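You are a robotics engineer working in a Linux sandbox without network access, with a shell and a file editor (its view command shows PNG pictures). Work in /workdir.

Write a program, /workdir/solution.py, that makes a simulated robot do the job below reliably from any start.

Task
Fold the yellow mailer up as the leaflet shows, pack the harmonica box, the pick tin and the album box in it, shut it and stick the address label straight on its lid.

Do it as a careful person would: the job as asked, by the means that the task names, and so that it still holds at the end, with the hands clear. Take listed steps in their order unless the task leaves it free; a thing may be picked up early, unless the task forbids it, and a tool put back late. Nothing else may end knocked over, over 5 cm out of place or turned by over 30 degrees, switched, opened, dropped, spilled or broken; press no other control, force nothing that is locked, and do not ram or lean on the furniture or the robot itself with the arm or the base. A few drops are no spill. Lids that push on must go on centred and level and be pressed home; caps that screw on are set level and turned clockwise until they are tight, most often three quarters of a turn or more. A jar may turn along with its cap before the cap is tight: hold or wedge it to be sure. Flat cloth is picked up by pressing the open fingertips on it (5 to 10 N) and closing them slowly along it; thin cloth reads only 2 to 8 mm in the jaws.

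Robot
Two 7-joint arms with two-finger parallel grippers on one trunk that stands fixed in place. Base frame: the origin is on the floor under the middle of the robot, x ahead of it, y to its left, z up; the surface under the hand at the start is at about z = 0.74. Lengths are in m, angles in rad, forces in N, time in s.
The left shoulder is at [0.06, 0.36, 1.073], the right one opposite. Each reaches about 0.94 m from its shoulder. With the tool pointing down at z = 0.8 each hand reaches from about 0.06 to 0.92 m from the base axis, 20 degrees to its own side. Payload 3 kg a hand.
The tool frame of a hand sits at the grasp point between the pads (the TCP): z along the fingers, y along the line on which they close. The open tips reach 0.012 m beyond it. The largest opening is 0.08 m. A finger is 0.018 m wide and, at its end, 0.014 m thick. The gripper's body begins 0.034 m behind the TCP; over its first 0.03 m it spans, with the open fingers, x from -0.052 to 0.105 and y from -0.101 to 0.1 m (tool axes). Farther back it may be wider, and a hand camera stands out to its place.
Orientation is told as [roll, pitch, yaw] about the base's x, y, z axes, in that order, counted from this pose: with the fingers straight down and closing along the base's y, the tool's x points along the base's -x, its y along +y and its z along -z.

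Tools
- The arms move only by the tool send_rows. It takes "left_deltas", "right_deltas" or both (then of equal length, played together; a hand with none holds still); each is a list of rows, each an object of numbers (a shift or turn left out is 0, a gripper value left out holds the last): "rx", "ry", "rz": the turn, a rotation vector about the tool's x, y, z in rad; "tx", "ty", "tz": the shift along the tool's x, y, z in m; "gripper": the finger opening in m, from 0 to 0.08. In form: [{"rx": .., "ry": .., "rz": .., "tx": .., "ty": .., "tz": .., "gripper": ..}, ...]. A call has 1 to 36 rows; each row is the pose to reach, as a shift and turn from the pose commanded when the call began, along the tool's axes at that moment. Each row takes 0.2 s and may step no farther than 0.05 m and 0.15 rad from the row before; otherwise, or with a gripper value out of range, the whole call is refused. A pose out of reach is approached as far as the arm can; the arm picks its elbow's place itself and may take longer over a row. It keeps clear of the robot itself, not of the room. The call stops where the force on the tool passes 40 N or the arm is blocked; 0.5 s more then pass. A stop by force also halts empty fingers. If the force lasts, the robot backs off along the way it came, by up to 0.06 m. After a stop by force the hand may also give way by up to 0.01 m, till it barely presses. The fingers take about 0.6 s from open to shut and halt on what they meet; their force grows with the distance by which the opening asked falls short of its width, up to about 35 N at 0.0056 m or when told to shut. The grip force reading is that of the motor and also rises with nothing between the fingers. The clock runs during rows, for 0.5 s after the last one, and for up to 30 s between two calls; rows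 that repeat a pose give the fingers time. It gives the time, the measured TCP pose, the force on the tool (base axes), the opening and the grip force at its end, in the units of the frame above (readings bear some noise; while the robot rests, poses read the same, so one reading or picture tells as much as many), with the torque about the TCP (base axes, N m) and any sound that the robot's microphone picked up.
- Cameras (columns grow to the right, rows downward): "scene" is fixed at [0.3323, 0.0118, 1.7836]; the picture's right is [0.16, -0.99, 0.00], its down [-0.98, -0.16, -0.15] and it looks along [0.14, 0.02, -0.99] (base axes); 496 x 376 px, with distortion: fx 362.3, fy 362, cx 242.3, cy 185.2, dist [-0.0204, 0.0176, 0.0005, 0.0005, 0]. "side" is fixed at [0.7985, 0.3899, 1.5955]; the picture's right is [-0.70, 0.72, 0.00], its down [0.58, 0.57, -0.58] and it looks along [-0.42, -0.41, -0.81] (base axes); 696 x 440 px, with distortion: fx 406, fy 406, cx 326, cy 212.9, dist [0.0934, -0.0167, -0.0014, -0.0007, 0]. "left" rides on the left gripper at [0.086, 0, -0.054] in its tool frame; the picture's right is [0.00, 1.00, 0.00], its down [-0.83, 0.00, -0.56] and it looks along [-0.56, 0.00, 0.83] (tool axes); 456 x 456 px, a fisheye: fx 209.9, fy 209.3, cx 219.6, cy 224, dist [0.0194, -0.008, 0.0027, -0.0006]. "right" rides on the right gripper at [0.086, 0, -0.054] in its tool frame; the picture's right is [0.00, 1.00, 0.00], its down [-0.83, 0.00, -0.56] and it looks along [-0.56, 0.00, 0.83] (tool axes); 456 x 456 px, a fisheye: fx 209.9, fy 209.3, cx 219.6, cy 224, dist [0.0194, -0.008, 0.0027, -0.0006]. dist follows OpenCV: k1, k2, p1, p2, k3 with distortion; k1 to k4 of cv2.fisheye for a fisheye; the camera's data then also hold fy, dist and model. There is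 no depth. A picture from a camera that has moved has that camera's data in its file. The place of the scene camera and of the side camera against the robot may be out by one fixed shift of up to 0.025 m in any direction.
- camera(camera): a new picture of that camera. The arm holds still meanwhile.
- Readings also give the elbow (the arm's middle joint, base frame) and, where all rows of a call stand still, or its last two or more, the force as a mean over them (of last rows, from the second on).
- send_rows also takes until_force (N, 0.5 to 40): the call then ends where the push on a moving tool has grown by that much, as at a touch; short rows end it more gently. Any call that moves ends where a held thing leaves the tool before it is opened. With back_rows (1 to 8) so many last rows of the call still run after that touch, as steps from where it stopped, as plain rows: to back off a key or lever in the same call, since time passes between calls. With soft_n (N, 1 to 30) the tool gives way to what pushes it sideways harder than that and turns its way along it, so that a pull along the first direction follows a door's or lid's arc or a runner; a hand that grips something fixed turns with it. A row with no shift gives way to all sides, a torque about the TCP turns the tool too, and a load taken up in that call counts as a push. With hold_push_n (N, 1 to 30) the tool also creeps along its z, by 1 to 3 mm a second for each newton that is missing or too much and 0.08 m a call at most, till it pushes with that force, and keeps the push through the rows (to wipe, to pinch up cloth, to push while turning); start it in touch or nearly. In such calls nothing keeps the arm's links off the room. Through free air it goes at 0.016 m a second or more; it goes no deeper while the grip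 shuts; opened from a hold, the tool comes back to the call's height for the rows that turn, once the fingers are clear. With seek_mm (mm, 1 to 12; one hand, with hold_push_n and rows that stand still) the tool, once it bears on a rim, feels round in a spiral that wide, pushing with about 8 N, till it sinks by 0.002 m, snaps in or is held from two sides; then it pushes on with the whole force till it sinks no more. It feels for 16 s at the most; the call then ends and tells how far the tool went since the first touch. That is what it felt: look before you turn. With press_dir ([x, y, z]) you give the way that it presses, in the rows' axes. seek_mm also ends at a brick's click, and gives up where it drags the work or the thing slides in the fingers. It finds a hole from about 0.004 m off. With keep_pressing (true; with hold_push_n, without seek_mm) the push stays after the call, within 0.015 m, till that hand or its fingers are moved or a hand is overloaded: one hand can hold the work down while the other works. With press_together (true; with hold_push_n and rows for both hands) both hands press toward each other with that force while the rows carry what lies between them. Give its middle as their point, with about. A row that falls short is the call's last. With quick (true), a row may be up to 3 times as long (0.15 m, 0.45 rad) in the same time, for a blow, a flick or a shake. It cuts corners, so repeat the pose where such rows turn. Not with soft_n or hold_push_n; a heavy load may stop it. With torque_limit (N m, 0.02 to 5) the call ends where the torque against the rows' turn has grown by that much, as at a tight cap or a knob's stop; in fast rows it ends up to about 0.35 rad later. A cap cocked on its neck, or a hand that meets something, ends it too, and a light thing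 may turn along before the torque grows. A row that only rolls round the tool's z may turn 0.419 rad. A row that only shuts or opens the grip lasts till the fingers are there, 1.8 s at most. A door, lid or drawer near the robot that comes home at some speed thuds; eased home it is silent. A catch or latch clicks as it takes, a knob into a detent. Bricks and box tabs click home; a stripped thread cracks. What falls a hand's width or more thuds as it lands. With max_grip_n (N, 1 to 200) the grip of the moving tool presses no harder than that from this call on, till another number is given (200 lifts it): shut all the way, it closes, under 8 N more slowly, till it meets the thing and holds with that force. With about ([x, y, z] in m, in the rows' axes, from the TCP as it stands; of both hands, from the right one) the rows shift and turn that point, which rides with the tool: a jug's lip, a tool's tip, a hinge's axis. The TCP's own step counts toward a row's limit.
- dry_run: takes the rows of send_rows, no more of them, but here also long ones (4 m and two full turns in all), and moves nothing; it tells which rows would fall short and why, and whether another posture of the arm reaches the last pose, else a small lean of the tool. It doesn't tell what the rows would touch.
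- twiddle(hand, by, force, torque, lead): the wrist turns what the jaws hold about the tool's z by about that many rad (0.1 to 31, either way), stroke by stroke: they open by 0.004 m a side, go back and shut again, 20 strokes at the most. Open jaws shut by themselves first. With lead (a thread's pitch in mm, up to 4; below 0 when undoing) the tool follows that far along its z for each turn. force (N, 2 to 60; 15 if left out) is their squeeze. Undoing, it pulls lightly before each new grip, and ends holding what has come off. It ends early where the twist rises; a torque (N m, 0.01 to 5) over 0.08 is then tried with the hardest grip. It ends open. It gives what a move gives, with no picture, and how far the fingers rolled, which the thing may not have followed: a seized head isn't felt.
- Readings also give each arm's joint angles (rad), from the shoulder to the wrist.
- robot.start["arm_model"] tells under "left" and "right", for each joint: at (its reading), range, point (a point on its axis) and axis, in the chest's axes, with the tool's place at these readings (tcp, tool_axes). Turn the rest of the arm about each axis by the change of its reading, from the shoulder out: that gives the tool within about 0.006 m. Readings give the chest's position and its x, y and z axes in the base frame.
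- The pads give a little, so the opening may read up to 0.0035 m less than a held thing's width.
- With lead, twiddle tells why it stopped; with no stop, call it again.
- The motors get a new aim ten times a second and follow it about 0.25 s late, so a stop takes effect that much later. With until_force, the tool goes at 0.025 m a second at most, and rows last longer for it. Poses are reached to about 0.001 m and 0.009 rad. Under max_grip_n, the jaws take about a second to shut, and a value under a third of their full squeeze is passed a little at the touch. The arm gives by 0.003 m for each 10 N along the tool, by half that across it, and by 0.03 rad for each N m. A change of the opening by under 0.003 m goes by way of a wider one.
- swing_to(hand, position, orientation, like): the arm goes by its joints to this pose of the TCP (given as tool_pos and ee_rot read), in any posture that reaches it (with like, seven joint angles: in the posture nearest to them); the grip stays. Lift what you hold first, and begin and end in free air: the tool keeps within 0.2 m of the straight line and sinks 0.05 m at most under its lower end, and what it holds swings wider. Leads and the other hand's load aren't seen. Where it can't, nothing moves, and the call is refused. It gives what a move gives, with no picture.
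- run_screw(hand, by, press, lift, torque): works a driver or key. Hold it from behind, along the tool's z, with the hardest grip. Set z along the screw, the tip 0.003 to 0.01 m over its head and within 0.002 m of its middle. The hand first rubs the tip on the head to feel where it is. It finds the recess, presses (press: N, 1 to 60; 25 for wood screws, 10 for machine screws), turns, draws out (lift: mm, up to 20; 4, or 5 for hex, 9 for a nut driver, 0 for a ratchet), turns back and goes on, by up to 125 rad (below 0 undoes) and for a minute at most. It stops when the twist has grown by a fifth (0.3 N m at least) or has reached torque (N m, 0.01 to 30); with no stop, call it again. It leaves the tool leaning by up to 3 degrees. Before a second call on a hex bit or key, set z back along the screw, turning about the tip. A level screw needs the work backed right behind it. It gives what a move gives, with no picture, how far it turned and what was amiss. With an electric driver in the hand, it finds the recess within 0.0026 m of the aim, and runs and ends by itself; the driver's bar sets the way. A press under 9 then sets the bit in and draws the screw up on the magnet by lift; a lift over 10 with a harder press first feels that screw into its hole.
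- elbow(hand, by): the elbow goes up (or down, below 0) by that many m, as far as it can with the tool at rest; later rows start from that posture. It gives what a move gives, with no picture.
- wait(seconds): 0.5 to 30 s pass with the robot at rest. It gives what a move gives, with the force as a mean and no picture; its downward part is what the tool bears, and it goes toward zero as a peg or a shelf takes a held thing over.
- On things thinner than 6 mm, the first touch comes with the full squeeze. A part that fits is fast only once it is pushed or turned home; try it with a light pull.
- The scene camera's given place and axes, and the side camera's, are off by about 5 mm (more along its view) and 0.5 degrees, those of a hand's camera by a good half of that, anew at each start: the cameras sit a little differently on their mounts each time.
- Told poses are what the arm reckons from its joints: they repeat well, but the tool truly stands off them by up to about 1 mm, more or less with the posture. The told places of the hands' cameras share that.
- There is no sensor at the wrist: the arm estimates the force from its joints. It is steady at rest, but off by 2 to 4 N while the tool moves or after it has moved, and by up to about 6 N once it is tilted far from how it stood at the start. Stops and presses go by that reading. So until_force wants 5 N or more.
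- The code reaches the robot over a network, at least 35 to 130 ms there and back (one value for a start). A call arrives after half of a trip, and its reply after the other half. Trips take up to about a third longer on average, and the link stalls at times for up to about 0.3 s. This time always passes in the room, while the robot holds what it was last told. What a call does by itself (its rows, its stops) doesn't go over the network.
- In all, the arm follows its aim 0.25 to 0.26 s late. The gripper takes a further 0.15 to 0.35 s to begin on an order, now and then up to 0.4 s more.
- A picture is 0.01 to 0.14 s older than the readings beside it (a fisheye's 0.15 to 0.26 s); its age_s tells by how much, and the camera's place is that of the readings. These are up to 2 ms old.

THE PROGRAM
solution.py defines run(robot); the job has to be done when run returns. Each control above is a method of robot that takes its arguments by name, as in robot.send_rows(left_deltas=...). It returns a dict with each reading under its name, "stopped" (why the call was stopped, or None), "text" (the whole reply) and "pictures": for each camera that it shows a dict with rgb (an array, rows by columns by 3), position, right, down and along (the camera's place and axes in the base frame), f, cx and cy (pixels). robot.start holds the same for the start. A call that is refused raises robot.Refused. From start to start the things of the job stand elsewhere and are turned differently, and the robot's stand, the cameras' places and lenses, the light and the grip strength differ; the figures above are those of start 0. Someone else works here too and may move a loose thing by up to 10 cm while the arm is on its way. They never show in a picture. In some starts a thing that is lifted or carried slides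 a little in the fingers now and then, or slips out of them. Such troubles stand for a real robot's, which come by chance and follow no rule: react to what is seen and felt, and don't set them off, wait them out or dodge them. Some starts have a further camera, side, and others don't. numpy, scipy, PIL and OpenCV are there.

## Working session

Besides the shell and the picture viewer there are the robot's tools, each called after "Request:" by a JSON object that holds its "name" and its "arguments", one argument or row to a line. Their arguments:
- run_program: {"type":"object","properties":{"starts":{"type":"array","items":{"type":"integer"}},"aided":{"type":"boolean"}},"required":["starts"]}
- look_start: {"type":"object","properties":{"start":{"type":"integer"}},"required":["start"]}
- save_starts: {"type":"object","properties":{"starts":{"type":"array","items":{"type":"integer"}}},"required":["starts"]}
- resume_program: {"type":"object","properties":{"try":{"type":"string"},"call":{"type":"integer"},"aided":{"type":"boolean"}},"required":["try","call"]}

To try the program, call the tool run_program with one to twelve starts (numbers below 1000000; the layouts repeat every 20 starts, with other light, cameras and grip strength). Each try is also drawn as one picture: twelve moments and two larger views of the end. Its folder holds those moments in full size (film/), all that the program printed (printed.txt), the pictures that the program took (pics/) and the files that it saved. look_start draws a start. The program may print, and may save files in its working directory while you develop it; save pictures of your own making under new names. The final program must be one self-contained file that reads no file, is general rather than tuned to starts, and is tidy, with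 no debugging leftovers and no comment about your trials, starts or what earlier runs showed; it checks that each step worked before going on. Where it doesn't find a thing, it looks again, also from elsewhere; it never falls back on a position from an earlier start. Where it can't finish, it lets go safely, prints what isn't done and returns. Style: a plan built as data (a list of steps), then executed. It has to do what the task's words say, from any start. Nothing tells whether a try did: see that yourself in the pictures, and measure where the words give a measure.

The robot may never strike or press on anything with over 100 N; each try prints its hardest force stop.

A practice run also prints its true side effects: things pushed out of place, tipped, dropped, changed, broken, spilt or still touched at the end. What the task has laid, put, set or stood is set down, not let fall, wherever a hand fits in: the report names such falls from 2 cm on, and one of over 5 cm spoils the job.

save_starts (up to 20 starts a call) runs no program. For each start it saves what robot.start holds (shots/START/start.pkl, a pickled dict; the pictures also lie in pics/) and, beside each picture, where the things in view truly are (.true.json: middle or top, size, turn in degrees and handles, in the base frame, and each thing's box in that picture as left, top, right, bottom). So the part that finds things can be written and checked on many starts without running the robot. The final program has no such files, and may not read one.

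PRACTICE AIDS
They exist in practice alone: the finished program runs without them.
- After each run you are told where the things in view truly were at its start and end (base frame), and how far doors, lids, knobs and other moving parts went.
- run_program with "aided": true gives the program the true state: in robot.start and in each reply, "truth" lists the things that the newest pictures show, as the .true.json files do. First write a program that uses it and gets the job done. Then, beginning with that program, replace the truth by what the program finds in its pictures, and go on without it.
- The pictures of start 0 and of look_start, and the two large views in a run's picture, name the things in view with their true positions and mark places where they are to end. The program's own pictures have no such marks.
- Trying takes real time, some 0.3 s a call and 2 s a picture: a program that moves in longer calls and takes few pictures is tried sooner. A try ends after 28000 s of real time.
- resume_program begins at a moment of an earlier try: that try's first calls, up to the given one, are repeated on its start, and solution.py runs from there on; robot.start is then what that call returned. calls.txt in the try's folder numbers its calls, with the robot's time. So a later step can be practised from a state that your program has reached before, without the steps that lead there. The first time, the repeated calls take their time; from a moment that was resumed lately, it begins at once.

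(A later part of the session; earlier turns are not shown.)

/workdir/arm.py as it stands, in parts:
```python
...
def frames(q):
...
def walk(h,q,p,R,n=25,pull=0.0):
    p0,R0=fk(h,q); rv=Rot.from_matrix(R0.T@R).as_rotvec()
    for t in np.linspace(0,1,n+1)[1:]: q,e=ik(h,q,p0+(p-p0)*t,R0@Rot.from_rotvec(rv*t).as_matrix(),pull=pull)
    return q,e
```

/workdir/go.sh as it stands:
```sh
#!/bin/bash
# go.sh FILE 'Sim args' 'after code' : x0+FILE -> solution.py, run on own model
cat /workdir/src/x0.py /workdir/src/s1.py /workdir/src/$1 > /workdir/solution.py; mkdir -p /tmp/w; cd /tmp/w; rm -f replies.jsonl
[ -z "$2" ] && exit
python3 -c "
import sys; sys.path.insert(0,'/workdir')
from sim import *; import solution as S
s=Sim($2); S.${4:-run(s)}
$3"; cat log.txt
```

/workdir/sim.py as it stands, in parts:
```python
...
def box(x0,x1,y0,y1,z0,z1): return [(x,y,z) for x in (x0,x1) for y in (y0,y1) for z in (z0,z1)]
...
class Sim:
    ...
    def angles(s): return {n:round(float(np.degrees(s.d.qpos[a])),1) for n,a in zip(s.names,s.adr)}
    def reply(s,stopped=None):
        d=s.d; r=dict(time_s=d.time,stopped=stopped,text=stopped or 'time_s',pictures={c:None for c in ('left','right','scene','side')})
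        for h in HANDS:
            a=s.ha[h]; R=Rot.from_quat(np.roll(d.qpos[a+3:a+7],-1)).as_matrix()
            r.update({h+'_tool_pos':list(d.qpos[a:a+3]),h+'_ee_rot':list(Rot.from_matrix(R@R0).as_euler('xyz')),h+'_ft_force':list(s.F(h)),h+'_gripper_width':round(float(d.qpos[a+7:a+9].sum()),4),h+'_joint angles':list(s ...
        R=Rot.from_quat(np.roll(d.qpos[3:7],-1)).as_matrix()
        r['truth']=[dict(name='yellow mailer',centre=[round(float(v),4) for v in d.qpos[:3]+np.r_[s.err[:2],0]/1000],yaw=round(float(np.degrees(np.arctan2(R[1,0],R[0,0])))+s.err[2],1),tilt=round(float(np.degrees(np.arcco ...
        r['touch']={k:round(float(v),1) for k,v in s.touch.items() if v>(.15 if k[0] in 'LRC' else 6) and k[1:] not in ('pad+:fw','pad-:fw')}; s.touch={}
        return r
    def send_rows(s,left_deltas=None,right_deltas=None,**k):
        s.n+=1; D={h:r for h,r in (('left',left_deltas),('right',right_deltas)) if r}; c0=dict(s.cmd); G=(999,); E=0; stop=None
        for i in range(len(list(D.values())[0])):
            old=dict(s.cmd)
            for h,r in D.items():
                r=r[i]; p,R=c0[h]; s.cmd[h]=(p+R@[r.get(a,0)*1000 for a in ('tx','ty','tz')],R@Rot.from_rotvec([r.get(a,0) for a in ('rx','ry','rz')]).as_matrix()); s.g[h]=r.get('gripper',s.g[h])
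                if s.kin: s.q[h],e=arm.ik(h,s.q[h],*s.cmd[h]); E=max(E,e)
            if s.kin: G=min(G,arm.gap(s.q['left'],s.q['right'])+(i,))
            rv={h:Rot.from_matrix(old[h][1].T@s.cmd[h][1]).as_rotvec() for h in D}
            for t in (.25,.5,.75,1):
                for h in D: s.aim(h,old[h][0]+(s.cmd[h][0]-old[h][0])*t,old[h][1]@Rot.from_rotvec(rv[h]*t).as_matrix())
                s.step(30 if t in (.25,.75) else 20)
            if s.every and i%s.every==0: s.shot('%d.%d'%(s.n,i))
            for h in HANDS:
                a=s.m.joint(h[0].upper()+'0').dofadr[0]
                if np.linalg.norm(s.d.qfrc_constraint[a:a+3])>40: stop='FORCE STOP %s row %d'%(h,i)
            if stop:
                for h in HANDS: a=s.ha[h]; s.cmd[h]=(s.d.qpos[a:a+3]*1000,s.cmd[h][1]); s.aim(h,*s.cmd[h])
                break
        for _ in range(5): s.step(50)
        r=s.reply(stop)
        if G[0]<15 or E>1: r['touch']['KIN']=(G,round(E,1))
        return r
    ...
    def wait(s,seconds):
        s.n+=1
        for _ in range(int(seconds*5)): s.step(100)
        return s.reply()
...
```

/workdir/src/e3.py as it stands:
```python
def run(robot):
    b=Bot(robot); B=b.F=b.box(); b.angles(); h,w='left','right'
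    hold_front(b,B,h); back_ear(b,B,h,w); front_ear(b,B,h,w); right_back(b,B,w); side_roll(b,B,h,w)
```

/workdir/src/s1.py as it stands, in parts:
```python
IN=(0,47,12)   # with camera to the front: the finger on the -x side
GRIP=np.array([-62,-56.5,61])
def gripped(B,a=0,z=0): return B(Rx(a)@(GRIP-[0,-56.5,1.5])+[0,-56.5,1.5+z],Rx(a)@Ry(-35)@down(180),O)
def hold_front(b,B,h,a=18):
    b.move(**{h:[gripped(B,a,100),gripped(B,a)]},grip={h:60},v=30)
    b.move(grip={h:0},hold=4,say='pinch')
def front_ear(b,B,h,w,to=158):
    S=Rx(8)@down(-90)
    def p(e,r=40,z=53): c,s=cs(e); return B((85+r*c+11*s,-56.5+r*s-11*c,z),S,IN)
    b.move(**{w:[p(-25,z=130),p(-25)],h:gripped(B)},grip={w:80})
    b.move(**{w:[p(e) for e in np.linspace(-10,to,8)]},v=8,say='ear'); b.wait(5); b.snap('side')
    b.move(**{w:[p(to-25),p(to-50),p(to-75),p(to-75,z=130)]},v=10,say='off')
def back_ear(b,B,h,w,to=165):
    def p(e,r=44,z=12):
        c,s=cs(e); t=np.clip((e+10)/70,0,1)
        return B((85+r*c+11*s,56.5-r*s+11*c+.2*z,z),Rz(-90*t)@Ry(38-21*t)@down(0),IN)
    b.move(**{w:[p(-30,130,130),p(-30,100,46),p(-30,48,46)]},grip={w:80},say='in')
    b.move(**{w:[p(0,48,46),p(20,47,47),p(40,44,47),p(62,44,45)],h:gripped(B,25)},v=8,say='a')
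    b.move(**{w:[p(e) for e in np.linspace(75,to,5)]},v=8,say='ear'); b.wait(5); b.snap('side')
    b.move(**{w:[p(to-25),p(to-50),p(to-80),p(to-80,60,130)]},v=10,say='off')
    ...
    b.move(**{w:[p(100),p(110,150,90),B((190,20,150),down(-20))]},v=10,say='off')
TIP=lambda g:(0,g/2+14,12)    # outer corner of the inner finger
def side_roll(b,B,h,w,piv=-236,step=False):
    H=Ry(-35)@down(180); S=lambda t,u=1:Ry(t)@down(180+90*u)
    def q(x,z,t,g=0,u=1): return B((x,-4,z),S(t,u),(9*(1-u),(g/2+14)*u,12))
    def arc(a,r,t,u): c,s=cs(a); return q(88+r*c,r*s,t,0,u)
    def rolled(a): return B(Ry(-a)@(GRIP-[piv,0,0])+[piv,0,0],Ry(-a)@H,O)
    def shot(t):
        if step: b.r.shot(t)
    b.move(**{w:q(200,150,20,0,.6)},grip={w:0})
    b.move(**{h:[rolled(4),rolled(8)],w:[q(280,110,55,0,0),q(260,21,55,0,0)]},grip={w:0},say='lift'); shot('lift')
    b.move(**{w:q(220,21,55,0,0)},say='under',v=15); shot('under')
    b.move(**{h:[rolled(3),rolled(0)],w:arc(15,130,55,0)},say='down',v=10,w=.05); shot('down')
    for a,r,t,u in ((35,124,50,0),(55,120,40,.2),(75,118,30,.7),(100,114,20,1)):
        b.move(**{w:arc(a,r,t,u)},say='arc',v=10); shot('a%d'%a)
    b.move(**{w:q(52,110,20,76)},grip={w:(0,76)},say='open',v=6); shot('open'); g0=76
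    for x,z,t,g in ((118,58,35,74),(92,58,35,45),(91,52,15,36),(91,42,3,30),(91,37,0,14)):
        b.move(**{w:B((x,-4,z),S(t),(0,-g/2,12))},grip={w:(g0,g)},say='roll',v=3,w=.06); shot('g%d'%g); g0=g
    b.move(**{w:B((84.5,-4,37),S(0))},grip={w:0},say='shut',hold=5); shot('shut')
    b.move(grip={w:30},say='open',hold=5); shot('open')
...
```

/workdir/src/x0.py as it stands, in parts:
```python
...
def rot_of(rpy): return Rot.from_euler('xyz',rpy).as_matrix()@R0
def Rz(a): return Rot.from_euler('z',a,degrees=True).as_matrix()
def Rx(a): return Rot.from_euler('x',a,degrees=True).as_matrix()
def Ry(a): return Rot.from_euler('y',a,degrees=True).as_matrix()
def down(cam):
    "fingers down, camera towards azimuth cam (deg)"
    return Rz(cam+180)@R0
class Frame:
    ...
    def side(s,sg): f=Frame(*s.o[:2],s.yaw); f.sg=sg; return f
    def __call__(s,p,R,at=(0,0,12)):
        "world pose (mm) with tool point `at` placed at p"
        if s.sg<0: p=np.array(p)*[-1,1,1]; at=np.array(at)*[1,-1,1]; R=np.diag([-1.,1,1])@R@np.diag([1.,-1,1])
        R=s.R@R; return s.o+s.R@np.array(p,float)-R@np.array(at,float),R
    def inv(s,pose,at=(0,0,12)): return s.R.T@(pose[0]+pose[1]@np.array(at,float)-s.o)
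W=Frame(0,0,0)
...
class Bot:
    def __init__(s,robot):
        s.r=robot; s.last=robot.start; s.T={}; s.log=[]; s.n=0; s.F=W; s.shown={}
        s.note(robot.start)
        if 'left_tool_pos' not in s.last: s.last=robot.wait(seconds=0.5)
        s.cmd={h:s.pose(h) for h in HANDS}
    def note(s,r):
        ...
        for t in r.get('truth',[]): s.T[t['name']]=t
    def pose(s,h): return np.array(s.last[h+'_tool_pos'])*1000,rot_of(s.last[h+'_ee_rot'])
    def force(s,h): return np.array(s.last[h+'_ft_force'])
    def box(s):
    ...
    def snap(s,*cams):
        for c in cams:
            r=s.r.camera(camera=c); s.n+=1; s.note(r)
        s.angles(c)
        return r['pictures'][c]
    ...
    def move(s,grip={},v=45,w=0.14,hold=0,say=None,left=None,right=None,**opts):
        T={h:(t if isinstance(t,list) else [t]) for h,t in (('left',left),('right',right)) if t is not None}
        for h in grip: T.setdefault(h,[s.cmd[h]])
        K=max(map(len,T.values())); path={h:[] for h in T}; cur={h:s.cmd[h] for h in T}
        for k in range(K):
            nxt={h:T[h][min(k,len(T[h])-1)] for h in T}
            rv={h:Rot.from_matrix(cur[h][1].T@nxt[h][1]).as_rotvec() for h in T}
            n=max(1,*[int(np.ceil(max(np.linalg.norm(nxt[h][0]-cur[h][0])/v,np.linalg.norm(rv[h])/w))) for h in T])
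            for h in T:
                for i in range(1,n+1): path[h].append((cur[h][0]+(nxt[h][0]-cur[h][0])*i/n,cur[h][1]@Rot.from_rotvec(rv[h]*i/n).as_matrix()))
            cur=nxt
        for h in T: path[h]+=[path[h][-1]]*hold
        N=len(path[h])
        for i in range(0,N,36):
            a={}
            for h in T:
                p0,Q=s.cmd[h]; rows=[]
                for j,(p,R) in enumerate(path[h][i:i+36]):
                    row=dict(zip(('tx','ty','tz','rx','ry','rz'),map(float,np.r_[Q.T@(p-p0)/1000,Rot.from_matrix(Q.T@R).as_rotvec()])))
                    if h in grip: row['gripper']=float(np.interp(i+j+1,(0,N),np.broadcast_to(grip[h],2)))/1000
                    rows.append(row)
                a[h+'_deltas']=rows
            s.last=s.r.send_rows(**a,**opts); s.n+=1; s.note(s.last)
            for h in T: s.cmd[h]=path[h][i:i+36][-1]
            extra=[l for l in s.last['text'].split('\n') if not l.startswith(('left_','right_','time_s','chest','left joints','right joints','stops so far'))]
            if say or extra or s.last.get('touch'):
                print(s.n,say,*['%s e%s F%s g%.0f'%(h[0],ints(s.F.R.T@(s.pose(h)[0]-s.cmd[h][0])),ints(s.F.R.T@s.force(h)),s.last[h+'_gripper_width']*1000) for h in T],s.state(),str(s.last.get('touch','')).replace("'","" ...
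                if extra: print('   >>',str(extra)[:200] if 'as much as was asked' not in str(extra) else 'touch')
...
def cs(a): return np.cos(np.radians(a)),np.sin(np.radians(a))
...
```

```bash
cd /workdir && ls runs runs/018_start0 runs/018_start0/* v | head -120; cat camt.py mont.py lg.sh last.sh tools_truth.py kin.py
```

```text
runs/018_start0/calls.txt
runs/018_start0/film.png
runs/018_start0/log.txt
runs/018_start0/printed.txt
runs/018_start0/replies.jsonl
runs/018_start0/solution.py

runs:
002_start7
003_start9
004_start9
005_start9
006_start9
007_start9
008_start9
009_start9
010_start9
011_start14
012_start14
013_start14
014_start13
015_start0
016_start0
017_start0
018_start0

runs/018_start0:
calls.txt
film
film.png
log.txt
pics
printed.txt
replies.jsonl
solution.py

runs/018_start0/film:
00_70s.png
01_76s.png
02_81s.png
03_87s.png
04_94s.png
05_101s.png
06_101s.png
07_107s.png
08_114s.png
09_122s.png
10_129s.png
11_135s.png

runs/018_start0/pics:
040_left.json
040_left.png
049_side.json
049_side.png
055_side.json
055_side.png
060_side.json
060_side.png
072_side.json
072_side.png
074_side.json
074_side.png

v:
m.png
m2.png
scenes0.png
scenes1.png
import numpy as np, cv2, json
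def load(f):
    c=json.load(open(f[:-4]+'.json')); c['rgb']=cv2.imread(f)[:,:,::-1]; return c
def project(c,P):
    P=np.asarray(P,float); d=P-np.array(c['position'])
    x,y,z=d@np.array(c['right']),d@np.array(c['down']),d@np.array(c['along'])
    k=c['dist']
    if c['model']=='fisheye':
        r=np.hypot(x,y)+1e-12; t=np.arctan2(r,z); t2=t*t
        s=t*(1+t2*(k[0]+t2*(k[1]+t2*(k[2]+t2*k[3]))))/r
        s=np.where(t<1.5,s,1e3)
        u,v=x*s,y*s
    else:
        z=np.maximum(z,1e-3); a,b=x/z,y/z; r2=np.minimum(a*a+b*b,2); s=1+r2*(k[0]+r2*(k[1]+r2*k[4]))
        u=a*s+2*k[2]*a*b+k[3]*(r2+2*a*a); v=b*s+k[2]*(r2+2*b*b)+2*k[3]*a*b
    return np.stack([c['cx']+c['f']*u,c['cy']+c['fy']*v],-1)
def rect(c,o,ex,ey,xr,yr,res):
    X,Y=np.meshgrid(np.arange(xr[0],xr[1],res),np.arange(yr[1],yr[0],-res))
    P=np.array(o)+X[...,None]*np.array(ex)+Y[...,None]*np.array(ey)
    uv=project(c,P).astype(np.float32)
    return cv2.remap(np.ascontiguousarray(c['rgb']),uv[...,0],uv[...,1],cv2.INTER_CUBIC)
def grid(im,xr,yr,res,gain=1.3,st=0.02):
    im=np.clip(im*gain,0,255).astype(np.uint8)
    for x in np.arange(-0.3,0.35,st):
        u=int(round((x-xr[0])/res))
        for y in np.arange(-0.3,0.35,st):
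            v=int(round((yr[1]-y)/res)); cv2.drawMarker(im,(u,v),(255,0,255),0,4)
        cv2.putText(im,'%d'%round(x*1000),(u-12,12),0,0.35,(0,255,255))
    for y in np.arange(-0.3,0.35,st):
        v=int(round((yr[1]-y)/res)); cv2.putText(im,'%d'%round(y*1000),(2,v+4),0,0.35,(0,255,255))
    return im
import sys,cv2,numpy as np,glob,os
def mont(files,out,cols=4,h=456,rot=False):
    ims=[]
    for f in files:
        im=cv2.imread(f)
        if rot and ('left' in f or 'right' in f): im=im[::-1,::-1].copy()
        im=cv2.resize(im,(int(im.shape[1]*h/im.shape[0]),h),interpolation=cv2.INTER_CUBIC)
        cv2.putText(im,os.path.basename(f)[:-4],(3,14),0,0.5,(0,255,255),1); ims.append(im)
    w=max(i.shape[1] for i in ims)
    ims=[np.pad(i,((0,0),(0,w-i.shape[1]),(0,0))) for i in ims]
    while len(ims)%cols: ims.append(ims[0]*0)
    cv2.imwrite(out,np.vstack([np.hstack(ims[i:i+cols]) for i in range(0,len(ims),cols)]))
if __name__=='__main__':
    mont(sys.argv[3:],'/workdir/v/m.png',int(sys.argv[1]),int(sys.argv[2]),True)
#!/bin/bash
cat $(/workdir/last.sh $1)/log.txt; date +%T
#!/bin/bash
ls -d /workdir/runs/* | tail -${1:-1} | head -1
import json,glob,pickle
def truth(s):
    T={}
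    for f in glob.glob(f'/workdir/shots/{s}/pics/*.true.json'):
        for t in json.load(open(f))['things']:
            T[t['name']]=t
    return T
def start(s): return pickle.load(open(f'/workdir/shots/{s}/start.pkl','rb'))
"kinematics-only fake robot: python3 kin.py START [file]"
import sys,os,json,numpy as np, importlib.util
sys.path.insert(0,'/workdir')
from arm import *; import tools_truth as tt
R0=np.diag([-1.,1,-1])
class Kin:
    class Refused(Exception): pass
    def __init__(s,n):
        s.start=tt.start(n); s.truth=list(tt.truth(n).values())
        for t in tt.truth(0).values():
            if t['name'] not in [u['name'] for u in s.truth]: s.truth.append(t)
        s.start['truth']=s.truth; s.n=0; s.t=0
        s.q={h:np.array(s.start[h+'_joint angles']) for h in ('left','right')}; s.g={'left':.08,'right':.08}
        s.cmd={h:(np.array(s.start[h+'_tool_pos'])*1000,R0) for h in s.q}
    def reply(s):
        d=dict(s.start,text='time_s',time_s=s.t)
        for h in s.q:
            d[h+'_tool_pos']=list(s.cmd[h][0]/1000); d[h+'_ee_rot']=list(Rot.from_matrix(s.cmd[h][1]@R0).as_euler('xyz')); d[h+'_joint angles']=list(s.q[h]); d[h+'_gripper_width']=s.g[h]
        return d
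    def send_rows(s,left_deltas=None,right_deltas=None,**k):
        s.n+=1; D={h:r for h,r in (('left',left_deltas),('right',right_deltas)) if r}; c0=dict(s.cmd); G=(999,); E=0
        for i in range(len(list(D.values())[0])):
            for h,r in D.items():
                r=r[i]; p,R=c0[h]; s.cmd[h]=(p+R@[r.get(a,0)*1000 for a in ('tx','ty','tz')],R@Rot.from_rotvec([r.get(a,0) for a in ('rx','ry','rz')]).as_matrix())
                s.q[h],e=ik(h,s.q[h],*s.cmd[h],pull=0.0); E=max(E,e); s.g[h]=r.get('gripper',s.g[h])
            G=min(G,gap(s.q['left'],s.q['right'])+(i,)); s.t+=.2
        if G[0]<25 or E>1: print('call',s.n,'gap,linkL,linkR,row',G,'ikerr %.1f'%E,s.q['left'].round(2),s.q['right'].round(2))
        return s.reply()
    def camera(s,camera): s.n+=1; return s.reply()
    def wait(s,seconds): s.n+=1; return s.reply()
if __name__=='__main__':
    os.makedirs('/tmp/w',exist_ok=True); os.chdir('/tmp/w')
    sp=importlib.util.spec_from_file_location('sol','/workdir/solution.py'); m=importlib.util.module_from_spec(sp); sp.loader.exec_module(m); m.run(Kin(int(sys.argv[1])))
```

View /workdir/start0/pics/000_side.png

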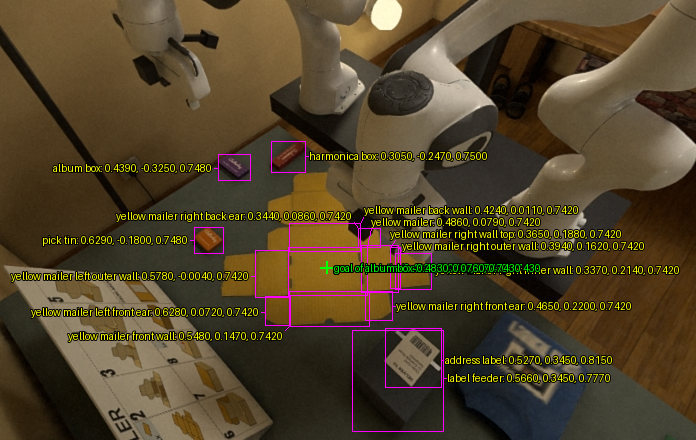

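View /workdir/runs/018_start0/film.png

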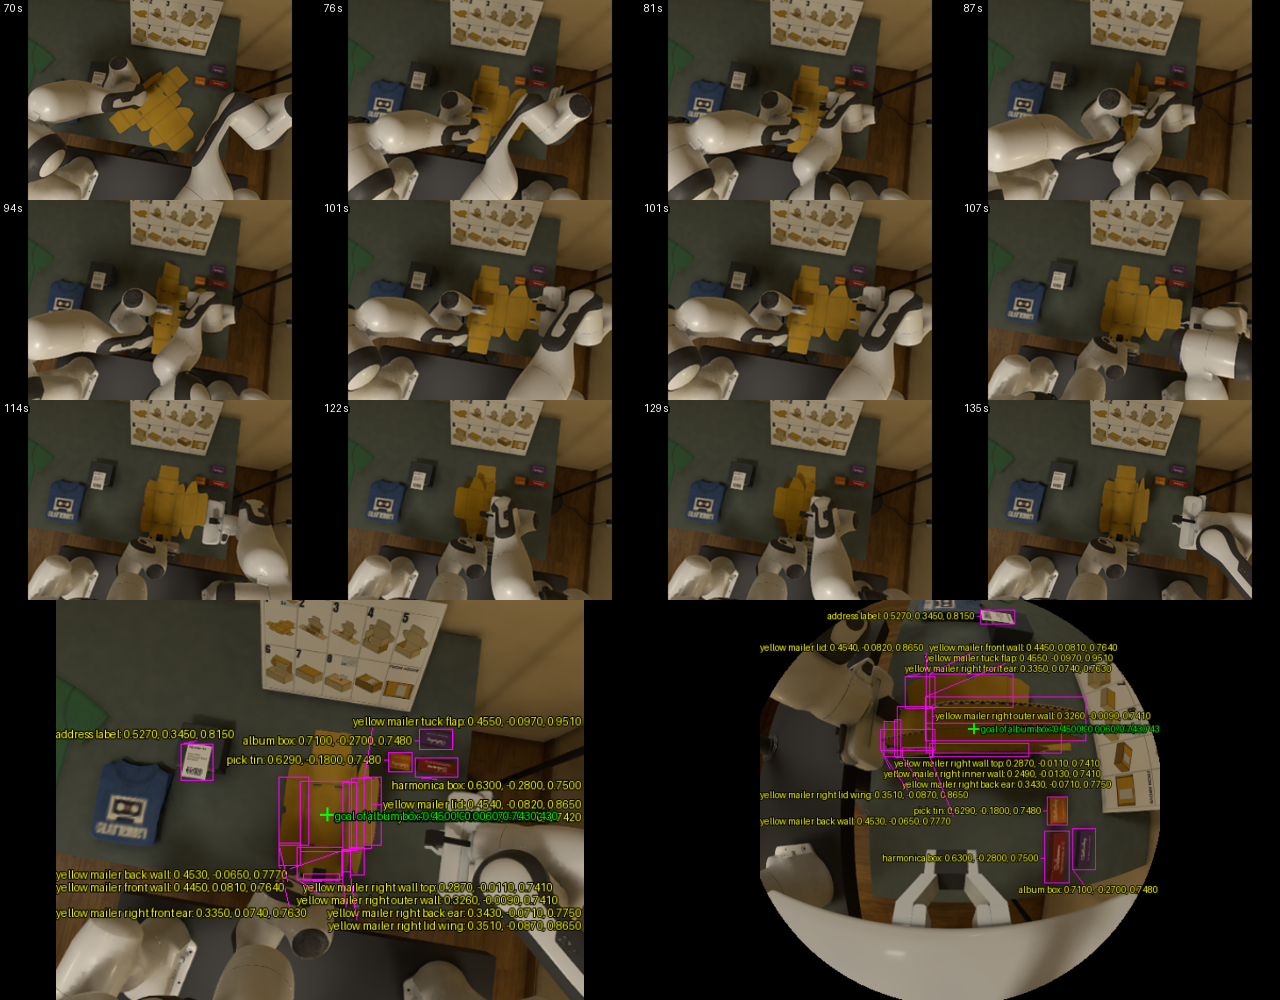

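```bash
cd /workdir && cat runs/018_start0/log.txt; tail -5 runs/018_start0/calls.txt; cat runs/018_start0/printed.txt | head -20
```

```text
  # 1 left fw=74 box=(449,-10,2)/180/2
4 hold r e(-1,0,7) F(6,0,21) g70 fw=76 box=(450,-10,0)/-180/0 
5 swing l e(0,-1,-1) F(-4,-2,-4) g2 bw=71 fw=6 low=1 box=(450,-48,54)/-180/71 
  # 7 side bw=71 fw=6 low=1 box=(450,-48,54)/-180/71
8 back l e(0,1,0) F(-2,1,1) g2 bw=35 fw=41 row=2 box=(450,-20,32)/-180/35 
9 off r e(0,0,0) F(0,-2,-2) g70 box=(449,-20,34)/180/35 
10 down l e(0,1,0) F(0,0,2) g2 bw=31 fw=76 box=(449,-11,0)/180/0 
  # 11 side bw=31 fw=75 box=(449,-11,0)/180/0
14 hold l e(0,0,6) F(-1,-3,20) g76 fw=40 low=0 row=0 box=(450,-13,0)/-180/0 
  # 15 side bw=31 fw=40 box=(450,-13,0)/-180/0
16 arc r e(0,0,0) F(1,0,0) g0  
17 arc r e(0,0,-1) F(2,-1,0) g0 bw=42 l=1 box=(449,-10,0)/-179/0 
18 arc r e(0,0,0) F(-1,-3,0) g0 bw=58 l=4 riw=1 row=-2 box=(449,-10,2)/-179/0 
19 arc r e(0,0,-1) F(-1,2,-1) g0 bw=75 l=6 box=(449,-11,2)/-179/0 
20 arc r e(0,0,0) F(0,0,1) g0 bw=85 l=0 row=0 box=(449,-11,0)/-179/0 
21 arc r e(-1,2,0) F(1,2,0) g0 bw=100 
22 over r e(-2,4,1) F(-3,8,3) g0 bw=139 lbe=-4 l=1 rbe=-4 box=(450,-2,0)/-177/0 
  # 24 side bw=140 fw=40 lbe=-8 l=1 rbe=-8 box=(450,-2,0)/-177/0
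25 off r e(0,0,0) F(0,-3,0) g0 bw=79 rbe=-1 
  # 26 side bw=79 fw=40 lbe=-8 box=(450,-2,0)/-177/0
49 122.1 s send_rows
50 128.7 s wait
51 128.8 s camera
52 134.4 s send_rows
53 134.5 s camera
```

```bash
mkdir -p /tmp/w && cd /tmp/w && nproc && free -g | head -2 && cat /workdir/src/x0.py /workdir/src/s1.py > S0.py && cat > k1.py <<'E'
import sys; sys.path.insert(0,'/workdir')
import arm, builtins
from S0 import *
P=builtins.print
np.set_printoptions(precision=2)
q0=np.array([0.082,-0.208,0.08,2.29,0.019,1.058,0.152])
P(arm.LO,arm.HI)
for (x,y,yaw) in ((480,30,-60),(500,0,-60),(500,-50,-60),(500,-50,-90),(550,-50,-90),(450,-50,-90),(450,-100,-90),(500,-50,-120)):
    B=Frame(x,y,yaw); q=arm.walk('left',q0,*W((450,330,260),down(180)))[0]; P(x,y,yaw)
    for p in (gripped(B,18,100),gripped(B,18),gripped(B,0)):
        q,e=arm.walk('left',q,*p); P('   ',q,round(e,1),arm.frames(q)[3][0].round())
E
python3 k1.py
```

```text
2
               total        used        free      shared  buff/cache   available
Mem:               3           0           3           0           0           3
[-2.86 -1.73 -2.86  0.1  -2.86 -0.58 -3.65] [2.86 1.73 2.86 3.04 2.86 3.12 2.08]
480 30 -60
    [-1.29 -0.26  2.07  2.88 -0.14 -0.54 -0.12] 0.0 [  96. -226. 1368.]
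    [-1.84 -0.49  2.7   2.79  0.06 -0.58 -0.24] 44.0 [ 151. -164. 1318.]
    [-2.37 -0.5   2.86  2.68 -0.63 -0.58  0.15] 36.4 [ 235. -222. 1312.]
500 0 -60
    [-1.34 -0.34  2.11  2.77 -0.27 -0.49  0.03] 0.0 [  96. -204. 1358.]
    [-1.91 -0.53  2.78  2.68  0.09 -0.58 -0.26] 28.8 [ 163. -157. 1307.]
    [-2.33 -0.54  2.86  2.58 -0.65 -0.58  0.23] 22.4 [ 236. -209. 1303.]
500 -50 -60
    [-1.24 -0.47  2.02  2.63 -0.51 -0.43  0.37] 0.0 [  73. -170. 1338.]
    [-1.79 -0.61  2.73  2.56  0.1  -0.58 -0.16] 10.7 [ 146. -129. 1287.]
    [-2.22 -0.58  2.86  2.48 -0.61 -0.58  0.31] 6.1 [ 223. -183. 1294.]
500 -50 -90
    [ 1.51  0.17 -0.68  2.46  1.97  0.3  -2.68] 0.0 [ 119. -247. 1374.]
    [ 1.47  0.5  -0.65  2.39  2.28  0.54 -2.9 ] 0.0 [ 131. -157. 1319.]
    [ 1.32  0.5  -0.61  2.33  1.75  0.69 -2.35] 0.0 [ 159. -168. 1318.]
550 -50 -90
    [ 0.98  0.21 -0.23  2.36  1.81  0.29 -2.62] 0.0 [ 156. -249. 1365.]
    [ 0.98  0.48 -0.26  2.26  2.16  0.41 -2.96] 0.0 [ 198. -191. 1316.]
    [ 0.88  0.5  -0.24  2.21  1.55  0.57 -2.3 ] 0.0 [ 216. -203. 1313.]
450 -50 -90
    [ 2.64 -0.45 -1.85  2.81  0.25 -0.43 -1.31] 0.0 [ 236. -366. 1348.]
    [ 2.86 -0.86 -2.16  2.69  0.32 -0.58 -1.64] 28.6 [ 337. -368. 1245.]
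    [ 2.78 -0.77 -2.1   2.61  0.41 -0.23 -1.56] 0.0 [ 318. -383. 1272.]
450 -100 -90
    [ 2.84 -0.62 -1.82  2.63  0.78 -0.51 -1.76] 0.0 [ 275. -344. 1318.]
    [ 2.86 -1.   -2.05  2.55  0.6  -0.58 -1.89] 33.4 [ 355. -368. 1212.]
    [ 2.86 -1.08 -1.9   2.27  1.42 -0.45 -2.58] 0.0 [ 361. -365. 1199.]
500 -50 -120
    [ 0.93  0.18 -0.36  2.4   1.31  0.68 -2.72] 0.0 [ 163. -272. 1370.]
    [ 0.88  0.45 -0.31  2.31  1.58  0.71 -3.  ] 0.0 [ 212. -214. 1323.]
    [ 0.9   0.53 -0.38  2.16  1.17  0.89 -2.49] 0.0 [ 224. -201. 1307.]
```

```bash
cd /workdir && python3 - <<'E'
s=open('src/s1.py').read()
a=s.index('def back_ear'); b=s.index('TIP=lambda')
s=s[:a]+'''def back_ear(b,B,h,w,to=155):
    def p(e,d,r=42,z=50,up=0):
        c,s=cs(e); t=np.clip((e+10)/90,0,1)
        return B(Rx(-d)@[85+r*c+11*s,-r*s+11*c,z]+[0,56.5,1.5+up],Rz(-90*t)@Ry(38-14*t)@down(0),IN)
    b.move(**{w:[p(-30,10,130,130),p(-30,10,100),p(-30,10,48)]},grip={w:80},say='in')
    b.move(**{w:[p(0,5),p(15,0),p(40,0),p(62,0)],h:gripped(B,18)},v=6,say='a')
    b.move(**{w:[p(90,5),p(110,12),p(130,22),p(to,33)]},v=4,say='ear'); b.wait(5); b.snap('side')
    b.move(**{w:[p(130,28),p(100,25),p(70,20),p(70,20,60,up=80)]},v=10,say='off')
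def right_back(b,B,w,to=92):
    def p(a,r=228): c,s=cs(a); return B((30,56.5+r*c+10.5,r*s),down(-90))
    b.move(**{w:[B((130,0,290),down(-90)),p(70,300),p(55,290),p(52,235)]},grip={w:0},v=40)
    b.move(**{w:[p(65),p(80),p(to)]},v=12,say='right',hold=8)
    b.move(**{w:[p(80),p(72),p(72,300),B((130,0,290),down(-90))]},v=20,say='off')
'''+s[b:]
s=s.replace('Rx(a)@Ry(-35)@down(180)','Rx(a)@Ry(-10)@down(180)').replace('H=Ry(-35)@down(180)','H=Ry(-10)@down(180)').replace('[-62,-56.5,61]','[-66,-56.5,58]')
open('src/s1.py','w').write(s)
E
time ./go.sh e3.py "500,-20,-60,ang=dict(fw=75,bw=82)" "s.sheet([(-30,30)],4,sc=.8,W=330,Hh=300)"
```

```text
  # 0  bw=73 fw=71 box=(500,-20,0)/-60/0
2 pinch l e(0,0,0) F(0,0,0) g2 fw=72 {}
3 in r e(0,0,0) F(0,0,0) g80  {}
4 a l e(-4,-2,2) F(-13,-6,6) g2 r e(5,3,2) F(16,9,5) g79 bw=107 fw=74 low=2 rbe=33 riw=2 rlw=-3 row=-10 rwt=5 box=(496,-20,7)/-60/3 {Rtip+:rbe: 18.5, Rbody:rlw: 1.3, rbe:row: 16.6, lbe:low: 8.2}
5 ear r e(1,0,0) F(4,-1,0) g80 bw=62 fw=73 l=1 rbe=132 riw=0 rlw=68 row=-1 rwt=0 box=(500,-10,2)/-54/1 {Rbody:rlw: 0.8, rbe:row: 20.2, Rtip+:rbe: 21.9, lbe:low: 10.1, Rblock:rlw: 9.9}
  # 7 side bw=58 fw=72 rbe=142 rlw=78 box=(499,-15,0)/-58/0
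8 off r e(0,0,0) F(0,0,0) g80 bw=62 low=0 l=0 rbe=82 rlw=42 box=(498,-18,0)/-60/0 {Rblock:rlw: 1.5, Rtip+:rbe: 1.2}
10 ear r e(1,1,0) F(2,2,0) g80 fw=90 rfe=158 {Rtip+:rfe: 3.6, KIN: ((14, 6, 5, 22), np.float64(0.0))}
  # 12 side bw=62 fw=90 rbe=82 rfe=158 rlw=42 box=(498,-18,0)/-60/0
13 off r e(0,0,0) F(0,0,0) g80 rfe=91 {Rtip+:rfe: 1.3}
15 right r e(0,0,0) F(0,0,0) g-1 bw=91 l=2 {Rtip+:tf: 0.4, Rshank+:tf: 0.3, Rshank-:tf: 0.2}
16 off r e(0,0,0) F(0,0,0) g-1 bw=79 l=0 {Rtip+:tf: 0.5, Rshank+:tf: 1.0, Rshank-:tf: 0.5}
18 lift l e(0,0,0) F(0,0,0) g2 r e(0,0,0) F(0,0,0) g-1 bw=78 fw=82 liw=2 low=2 lwt=2 box=(496,-16,22)/-60/10 {}
19 under r e(0,0,0) F(0,0,0) g-1 box=(496,-15,20)/-60/10 {}
20 down l e(-1,0,0) F(-2,0,1) g2 r e(0,0,0) F(1,0,-1) g-1 fw=90 liw=0 low=0 lwt=0 riw=6 row=11 rwt=6 box=(498,-17,0)/-60/0 {Rtip+:riw: 1.0, Rtip-:riw: 1.0}
21 arc r e(1,0,0) F(4,0,1) g-1 bw=76 row=29 box=(498,-16,0)/-60/0 {Rtip+:riw: 3.1, Rtip-:riw: 4.5, Rshank-:riw: 6.6}
22 arc r e(0,0,0) F(1,0,0) g-1 bw=75 riw=4 row=52 rwt=5 box=(498,-18,1)/-60/0 {Rtip+:riw: 27.3, Rshank+:riw: 27.1, Rtip-:riw: 0.3, Rshank-:riw: 20.3, Rpad+:riw: 6.0}
23 arc r e(1,0,0) F(2,1,0) g-1 bw=73 low=1 rbe=84 riw=3 rlw=48 row=73 rwt=4 box=(498,-19,2)/-60/1 {Rtip+:riw: 2.1}
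24 arc r e(2,1,1) F(6,2,2) g-1 bw=66 rbe=91 rfe=90 riw=8 rlw=102 row=90 rwt=10 box=(497,-17,1)/-60/1 {Rtip+:riw: 6.6}
25 open r e(0,0,1) F(1,0,3) g76 bw=64 low=0 riw=11 rlw=48 rwt=31 box=(498,-17,0)/-60/0 {rfe:row: 6.3, Rtip+:riw: 4.7}
26 roll r e(1,0,0) F(2,0,1) g74 rbe=92 rwt=38 {Rtip+:riw: 2.9}
27 roll r e(1,0,1) F(3,0,3) g45 rbe=94 rwt=60 box=(498,-16,0)/-60/0 {Rtip+:riw: 4.9}
28 roll r e(0,0,3) F(1,0,8) g36 rbe=96 riw=52 rwt=67 box=(498,-17,0)/-60/0 {rbe:rwt: 19.0, Rtip+:riw: 6.7, Rpad+:riw: 3.0, rbe:riw: 15.9}
29 roll r e(0,0,2) F(-1,0,7) g30 rbe=89 riw=87 row=88 rwt=62 {rbe:rwt: 33.7, rbe:riw: 30.1, Rpad+:riw: 9.3, Rtip+:riw: 3.5, KIN: ((-16, 6, 5, 4), np.float64(0.0))}
30 roll r e(-2,0,2) F(-6,0,7) g14 riw=111 row=89 rwt=61 box=(499,-18,0)/-60/0 {rbe:rwt: 72.4, rbe:riw: 43.2, Rpad+:riw: 8.3, rfe:riw: 9.4, Rpad-:row: 4.4, KIN: ((-20, 6, 5, 3), np.float64(0.0))}
31 shut r e(-1,0,2) F(-3,0,6) g8 rbe=90 riw=122 rwt=59 {rfe:riw: 45.8, rbe:rwt: 95.0, rbe:riw: 72.4, Rpad-:row: 38.0, Rpad+:riw: 42.1, KIN: ((-20, 6, 5, 0), np.float64(0.0))}
32 open r e(-1,0,1) F(-4,0,3) g30 bw=63 rbe=89 riw=110 rwt=52 {rbe:rwt: 39.0, rbe:riw: 28.1, Rpad+:riw: 4.3, KIN: ((-20, 6, 5, 0), np.float64(0.0))}
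real	0m7.071s
user	0m6.995s
sys	0m0.074s
```

```bash
cd /workdir && python3 - <<'E'
s=open('src/x0.py').read()
s=s.replace("def __call__(s,p,R,at=(0,0,12)):","def __call__(s,p,R,at=(0,0,12),g=None):").replace("return s.o+s.R@np.array(p,float)-R@np.array(at,float),R\n","return s.o+s.R@np.array(p,float)-R@np.array(at,float),R,g\n")
s=s.replace("s.cmd={h:s.pose(h) for h in HANDS}","s.cmd={h:s.pose(h) for h in HANDS}; s.g={h:min(80,s.last[h+'_gripper_width']*1000)*(s.last[h+'_grip_force']<10) for h in HANDS}")
s=s.replace("rot_of(s.last[h+'_ee_rot'])\n","rot_of(s.last[h+'_ee_rot']),None\n")
s=s.replace("""                for i in range(1,n+1): path[h].append((cur[h][0]+(nxt[h][0]-cur[h][0])*i/n,cur[h][1]@Rot.from_rotvec(rv[h]*i/n).as_matrix()))
""","""                g0,g1=s.g[h],nxt[h][2]
                for i in range(1,n+1): path[h].append((cur[h][0]+(nxt[h][0]-cur[h][0])*i/n,cur[h][1]@Rot.from_rotvec(rv[h]*i/n).as_matrix(),None if g1 is None else g0+(g1-g0)*i/n))
                if g1 is not None: s.g[h]=g1
""")
s=s.replace("np.linalg.norm(rv[h])/w)))","np.linalg.norm(rv[h])/w,0 if nxt[h][2] is None else abs(nxt[h][2]-s.g[h])/v)))")
s=s.replace("p0,Q=s.cmd[h]; rows=[]","p0,Q,_=s.cmd[h]; rows=[]").replace("for j,(p,R) in enumerate","for j,(p,R,g) in enumerate")
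s=s.replace("                    if h in grip: row","                    if g is not None: row['gripper']=float(g)/1000\n                    if h in grip: s.g[h]=np.broadcast_to(grip[h],2)[1]; row")
open('src/x0.py','w').write(s)
s=open('src/s1.py').read()
a=s.index('def back_ear'); b=s.index('def right_back')
s=s[:a]+'''def back_ear(b,B,h,w,y=32):
    def p(x,ya,yb,z=16): return B((x+5,(ya+yb)/2,z),Ry(55)@down(180),g=yb-ya)
    b.move(**{w:[B((210,0,150),Ry(20)@down(225)),p(190,-2,72,80),p(150,-2,72,20)]},say='in')
    b.move(**{w:[p(128,-2,72),p(128,-2,58),p(126,-2,44),p(117,-2,28),p(104,-2,22),p(82,-2,22)]},v=5,say='a')
    b.move(**{w:[p(80,22,22),p(80,22,22),p(80,22,22),p(59,23,23),p(59,y,y)]},v=5,say='ear'); b.wait(5); b.snap('side')
    b.move(**{w:[p(59,23,23),p(100,23,23),p(190,23,23,80)]},v=10,say='off')
'''+s[b:]
s=s.replace("b.move(**{w:[B((130,0,290),down(-90)),p(70,300)","b.move(**{w:[B((210,0,200),Ry(20)@down(225)),B((130,0,290),down(-90)),p(70,300)")
s=s.replace('Rx(a)@Ry(-10)@down(180)','Rx(a)@Ry(-22)@down(180)').replace('H=Ry(-10)@down(180)','H=Ry(-22)@down(180)')
open('src/s1.py','w').write(s)
open('src/e3.py','w').write('''def run(robot):
    b=Bot(robot); B=b.F=b.box(); b.angles(); h,w='left','right'
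    hold_front(b,B,h,10); front_ear(b,B,h,w); back_ear(b,B,h,w); right_back(b,B,w); side_roll(b,B,h,w)
''')
E
sed -i 's/round(E,1))$/round(float(E),1))/' sim.py
time ./go.sh e3.py "520,-20,-60,ang=dict(fw=84,bw=92)" "s.sheet([(-30,30)],4,sc=.8,W=330,Hh=300)"
```

```text
Traceback (most recent call last):
  File "<string>", line 4, in <module>
    s=Sim(520,-20,-60,ang=dict(fw=84,bw=92)); S.run(s)
                                              ~~~~~^^^
  File "/workdir/solution.py", line 186, in run
    b=Bot(robot); B=b.F=b.box(); b.angles(); h,w='left','right'
  File "/workdir/solution.py", line 30, in __init__
    s.cmd={h:s.pose(h) for h in HANDS}; s.g={h:min(80,s.last[h+'_gripper_width']*1000)*(s.last[h+'_grip_force']<10) for h in HANDS}
                                                                                        ~~~~~~^^^^^^^^^^^^^^^^^
KeyError: 'left_grip_force'

real	0m0.636s
user	0m0.599s
sys	0m0.089s
```

```bash
cd /workdir && sed -i "s/h+'_joint angles':list(s.q\[h\])})/h+'_joint angles':list(s.q[h]),h+'_grip_force':abs(float(d.actuator_force[2*HANDS.index(h)]))})/" sim.py && time ./go.sh e3.py "520,-20,-60,ang=dict(fw=84,bw=92)" "s.sheet([(-30,30)],4,sc=.8,W=330,Hh=300)"
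```

```text
  # 0  bw=84 fw=79 box=(519,-20,0)/-60/0
2 pinch l e(0,0,0) F(0,0,0) g2  {}
4 ear r e(0,0,0) F(1,1,0) g80 fw=90 rfe=159 {Rtip+:rfe: 3.6}
  # 6 side bw=84 fw=90 rfe=159 box=(519,-20,0)/-60/0
7 off r e(0,0,0) F(0,0,0) g80 rfe=92 {Rtip+:rfe: 1.2}
8 in r e(0,0,0) F(0,0,0) g74  {}
9 a r e(1,0,0) F(2,-1,0) g24 bw=88 rbe=90 box=(520,-18,0)/-59/0 {Rpad+:rbe: 2.4, Rtip+:rbe: 2.4}
10 ear r e(0,-1,1) F(1,-2,2) g-1 bw=74 rbe=139 {Rtip+:rbe: 2.7, Rtip-:rfe: 0.3}
  # 12 side bw=74 fw=90 rbe=139 rfe=92 box=(520,-18,0)/-59/0
13 off r e(0,0,0) F(0,0,0) g-1 rbe=80 box=(519,-19,0)/-60/0 {Rtip+:rbe: 1.6, Rtip-:rbe: 0.2}
14 None r e(0,0,0) F(0,0,0) g-1  {KIN: ((103, 6, 5, 23), 5.0)}
15 right r e(0,0,0) F(0,0,0) g-1 bw=91 l=1 box=(519,-20,0)/-60/0 {Rshank-:tf: 1.0, Rshank+:tf: 1.0, Rtip+:tf: 0.5, Rtip-:tf: 0.8}
16 off r e(0,0,0) F(0,0,0) g-1 l=0 {}
18 lift l e(0,0,0) F(0,0,0) g2 r e(0,0,0) F(0,0,0) g-1 bw=90 fw=82 liw=2 low=2 lwt=2 box=(517,-17,23)/-60/10 {}
19 under r e(0,0,0) F(0,0,0) g-1 box=(516,-17,21)/-60/10 {}
20 down l e(0,0,0) F(-1,0,1) g2 r e(0,0,0) F(1,0,-1) g-1 fw=90 liw=0 low=0 lwt=0 riw=6 row=11 rwt=6 box=(519,-19,0)/-60/0 {Rtip+:riw: 1.0, Rtip-:riw: 1.0}
21 arc r e(2,0,1) F(6,1,2) g-1 bw=87 row=29 box=(518,-18,0)/-60/0 {Rtip+:riw: 2.7, Rtip-:riw: 7.1, Rshank-:riw: 22.8, Rshank+:riw: 17.3, Rpad+:riw: 8.1, Rpad-:riw: 9.2}
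22 arc r e(0,0,0) F(1,0,0) g-1 bw=83 rbe=83 riw=4 row=53 rwt=5 box=(519,-19,0)/-60/0 {Rtip+:riw: 17.7, Rshank+:riw: 24.8, Rshank-:riw: 3.8}
23 arc r e(0,0,0) F(1,1,0) g-1 bw=82 low=1 rbe=87 row=73 box=(519,-20,1)/-60/1 {Rtip+:riw: 1.3}
24 arc r e(1,1,0) F(4,2,1) g-1 rbe=90 rfe=91 riw=10 row=90 rwt=13 box=(518,-19,1)/-60/1 {Rtip+:riw: 3.9}
25 open r e(0,0,1) F(1,0,3) g76 rwt=32 box=(519,-18,0)/-60/0 {Rtip+:riw: 4.4}
26 roll r e(1,0,0) F(2,0,1) g74 rwt=39 {Rtip+:riw: 2.8}
27 roll r e(1,0,1) F(3,0,3) g45 rwt=62 box=(518,-18,0)/-60/0 {Rtip+:riw: 4.2}
28 roll r e(0,0,2) F(1,0,6) g36 riw=27 rwt=87 box=(519,-19,0)/-60/0 {rbe:rwt: 37.2, Rtip+:riw: 6.1, Rpad+:riw: 0.8}
29 roll r e(0,0,2) F(-1,0,5) g30 bw=84 riw=55 rwt=91 {rbe:rwt: 40.9, Rpad+:riw: 5.6, Rtip+:riw: 4.3}
30 roll r e(-1,0,1) F(-3,0,4) g14 rfe=90 riw=80 row=89 rwt=93 {rbe:rwt: 10.5, Rpad-:row: 4.5, Rpad+:riw: 4.5}
31 shut r e(0,0,1) F(-1,0,3) g9 bw=84 low=0 riw=90 rwt=91 {CLICKr: 1.0, rbe:riw: 6.6, Rpad-:row: 36.0, Rpad+:riw: 37.7}
32 open r e(0,0,0) F(0,0,0) g30 row=90 {}
real	0m7.945s
user	0m7.831s
sys	0m0.101s
```

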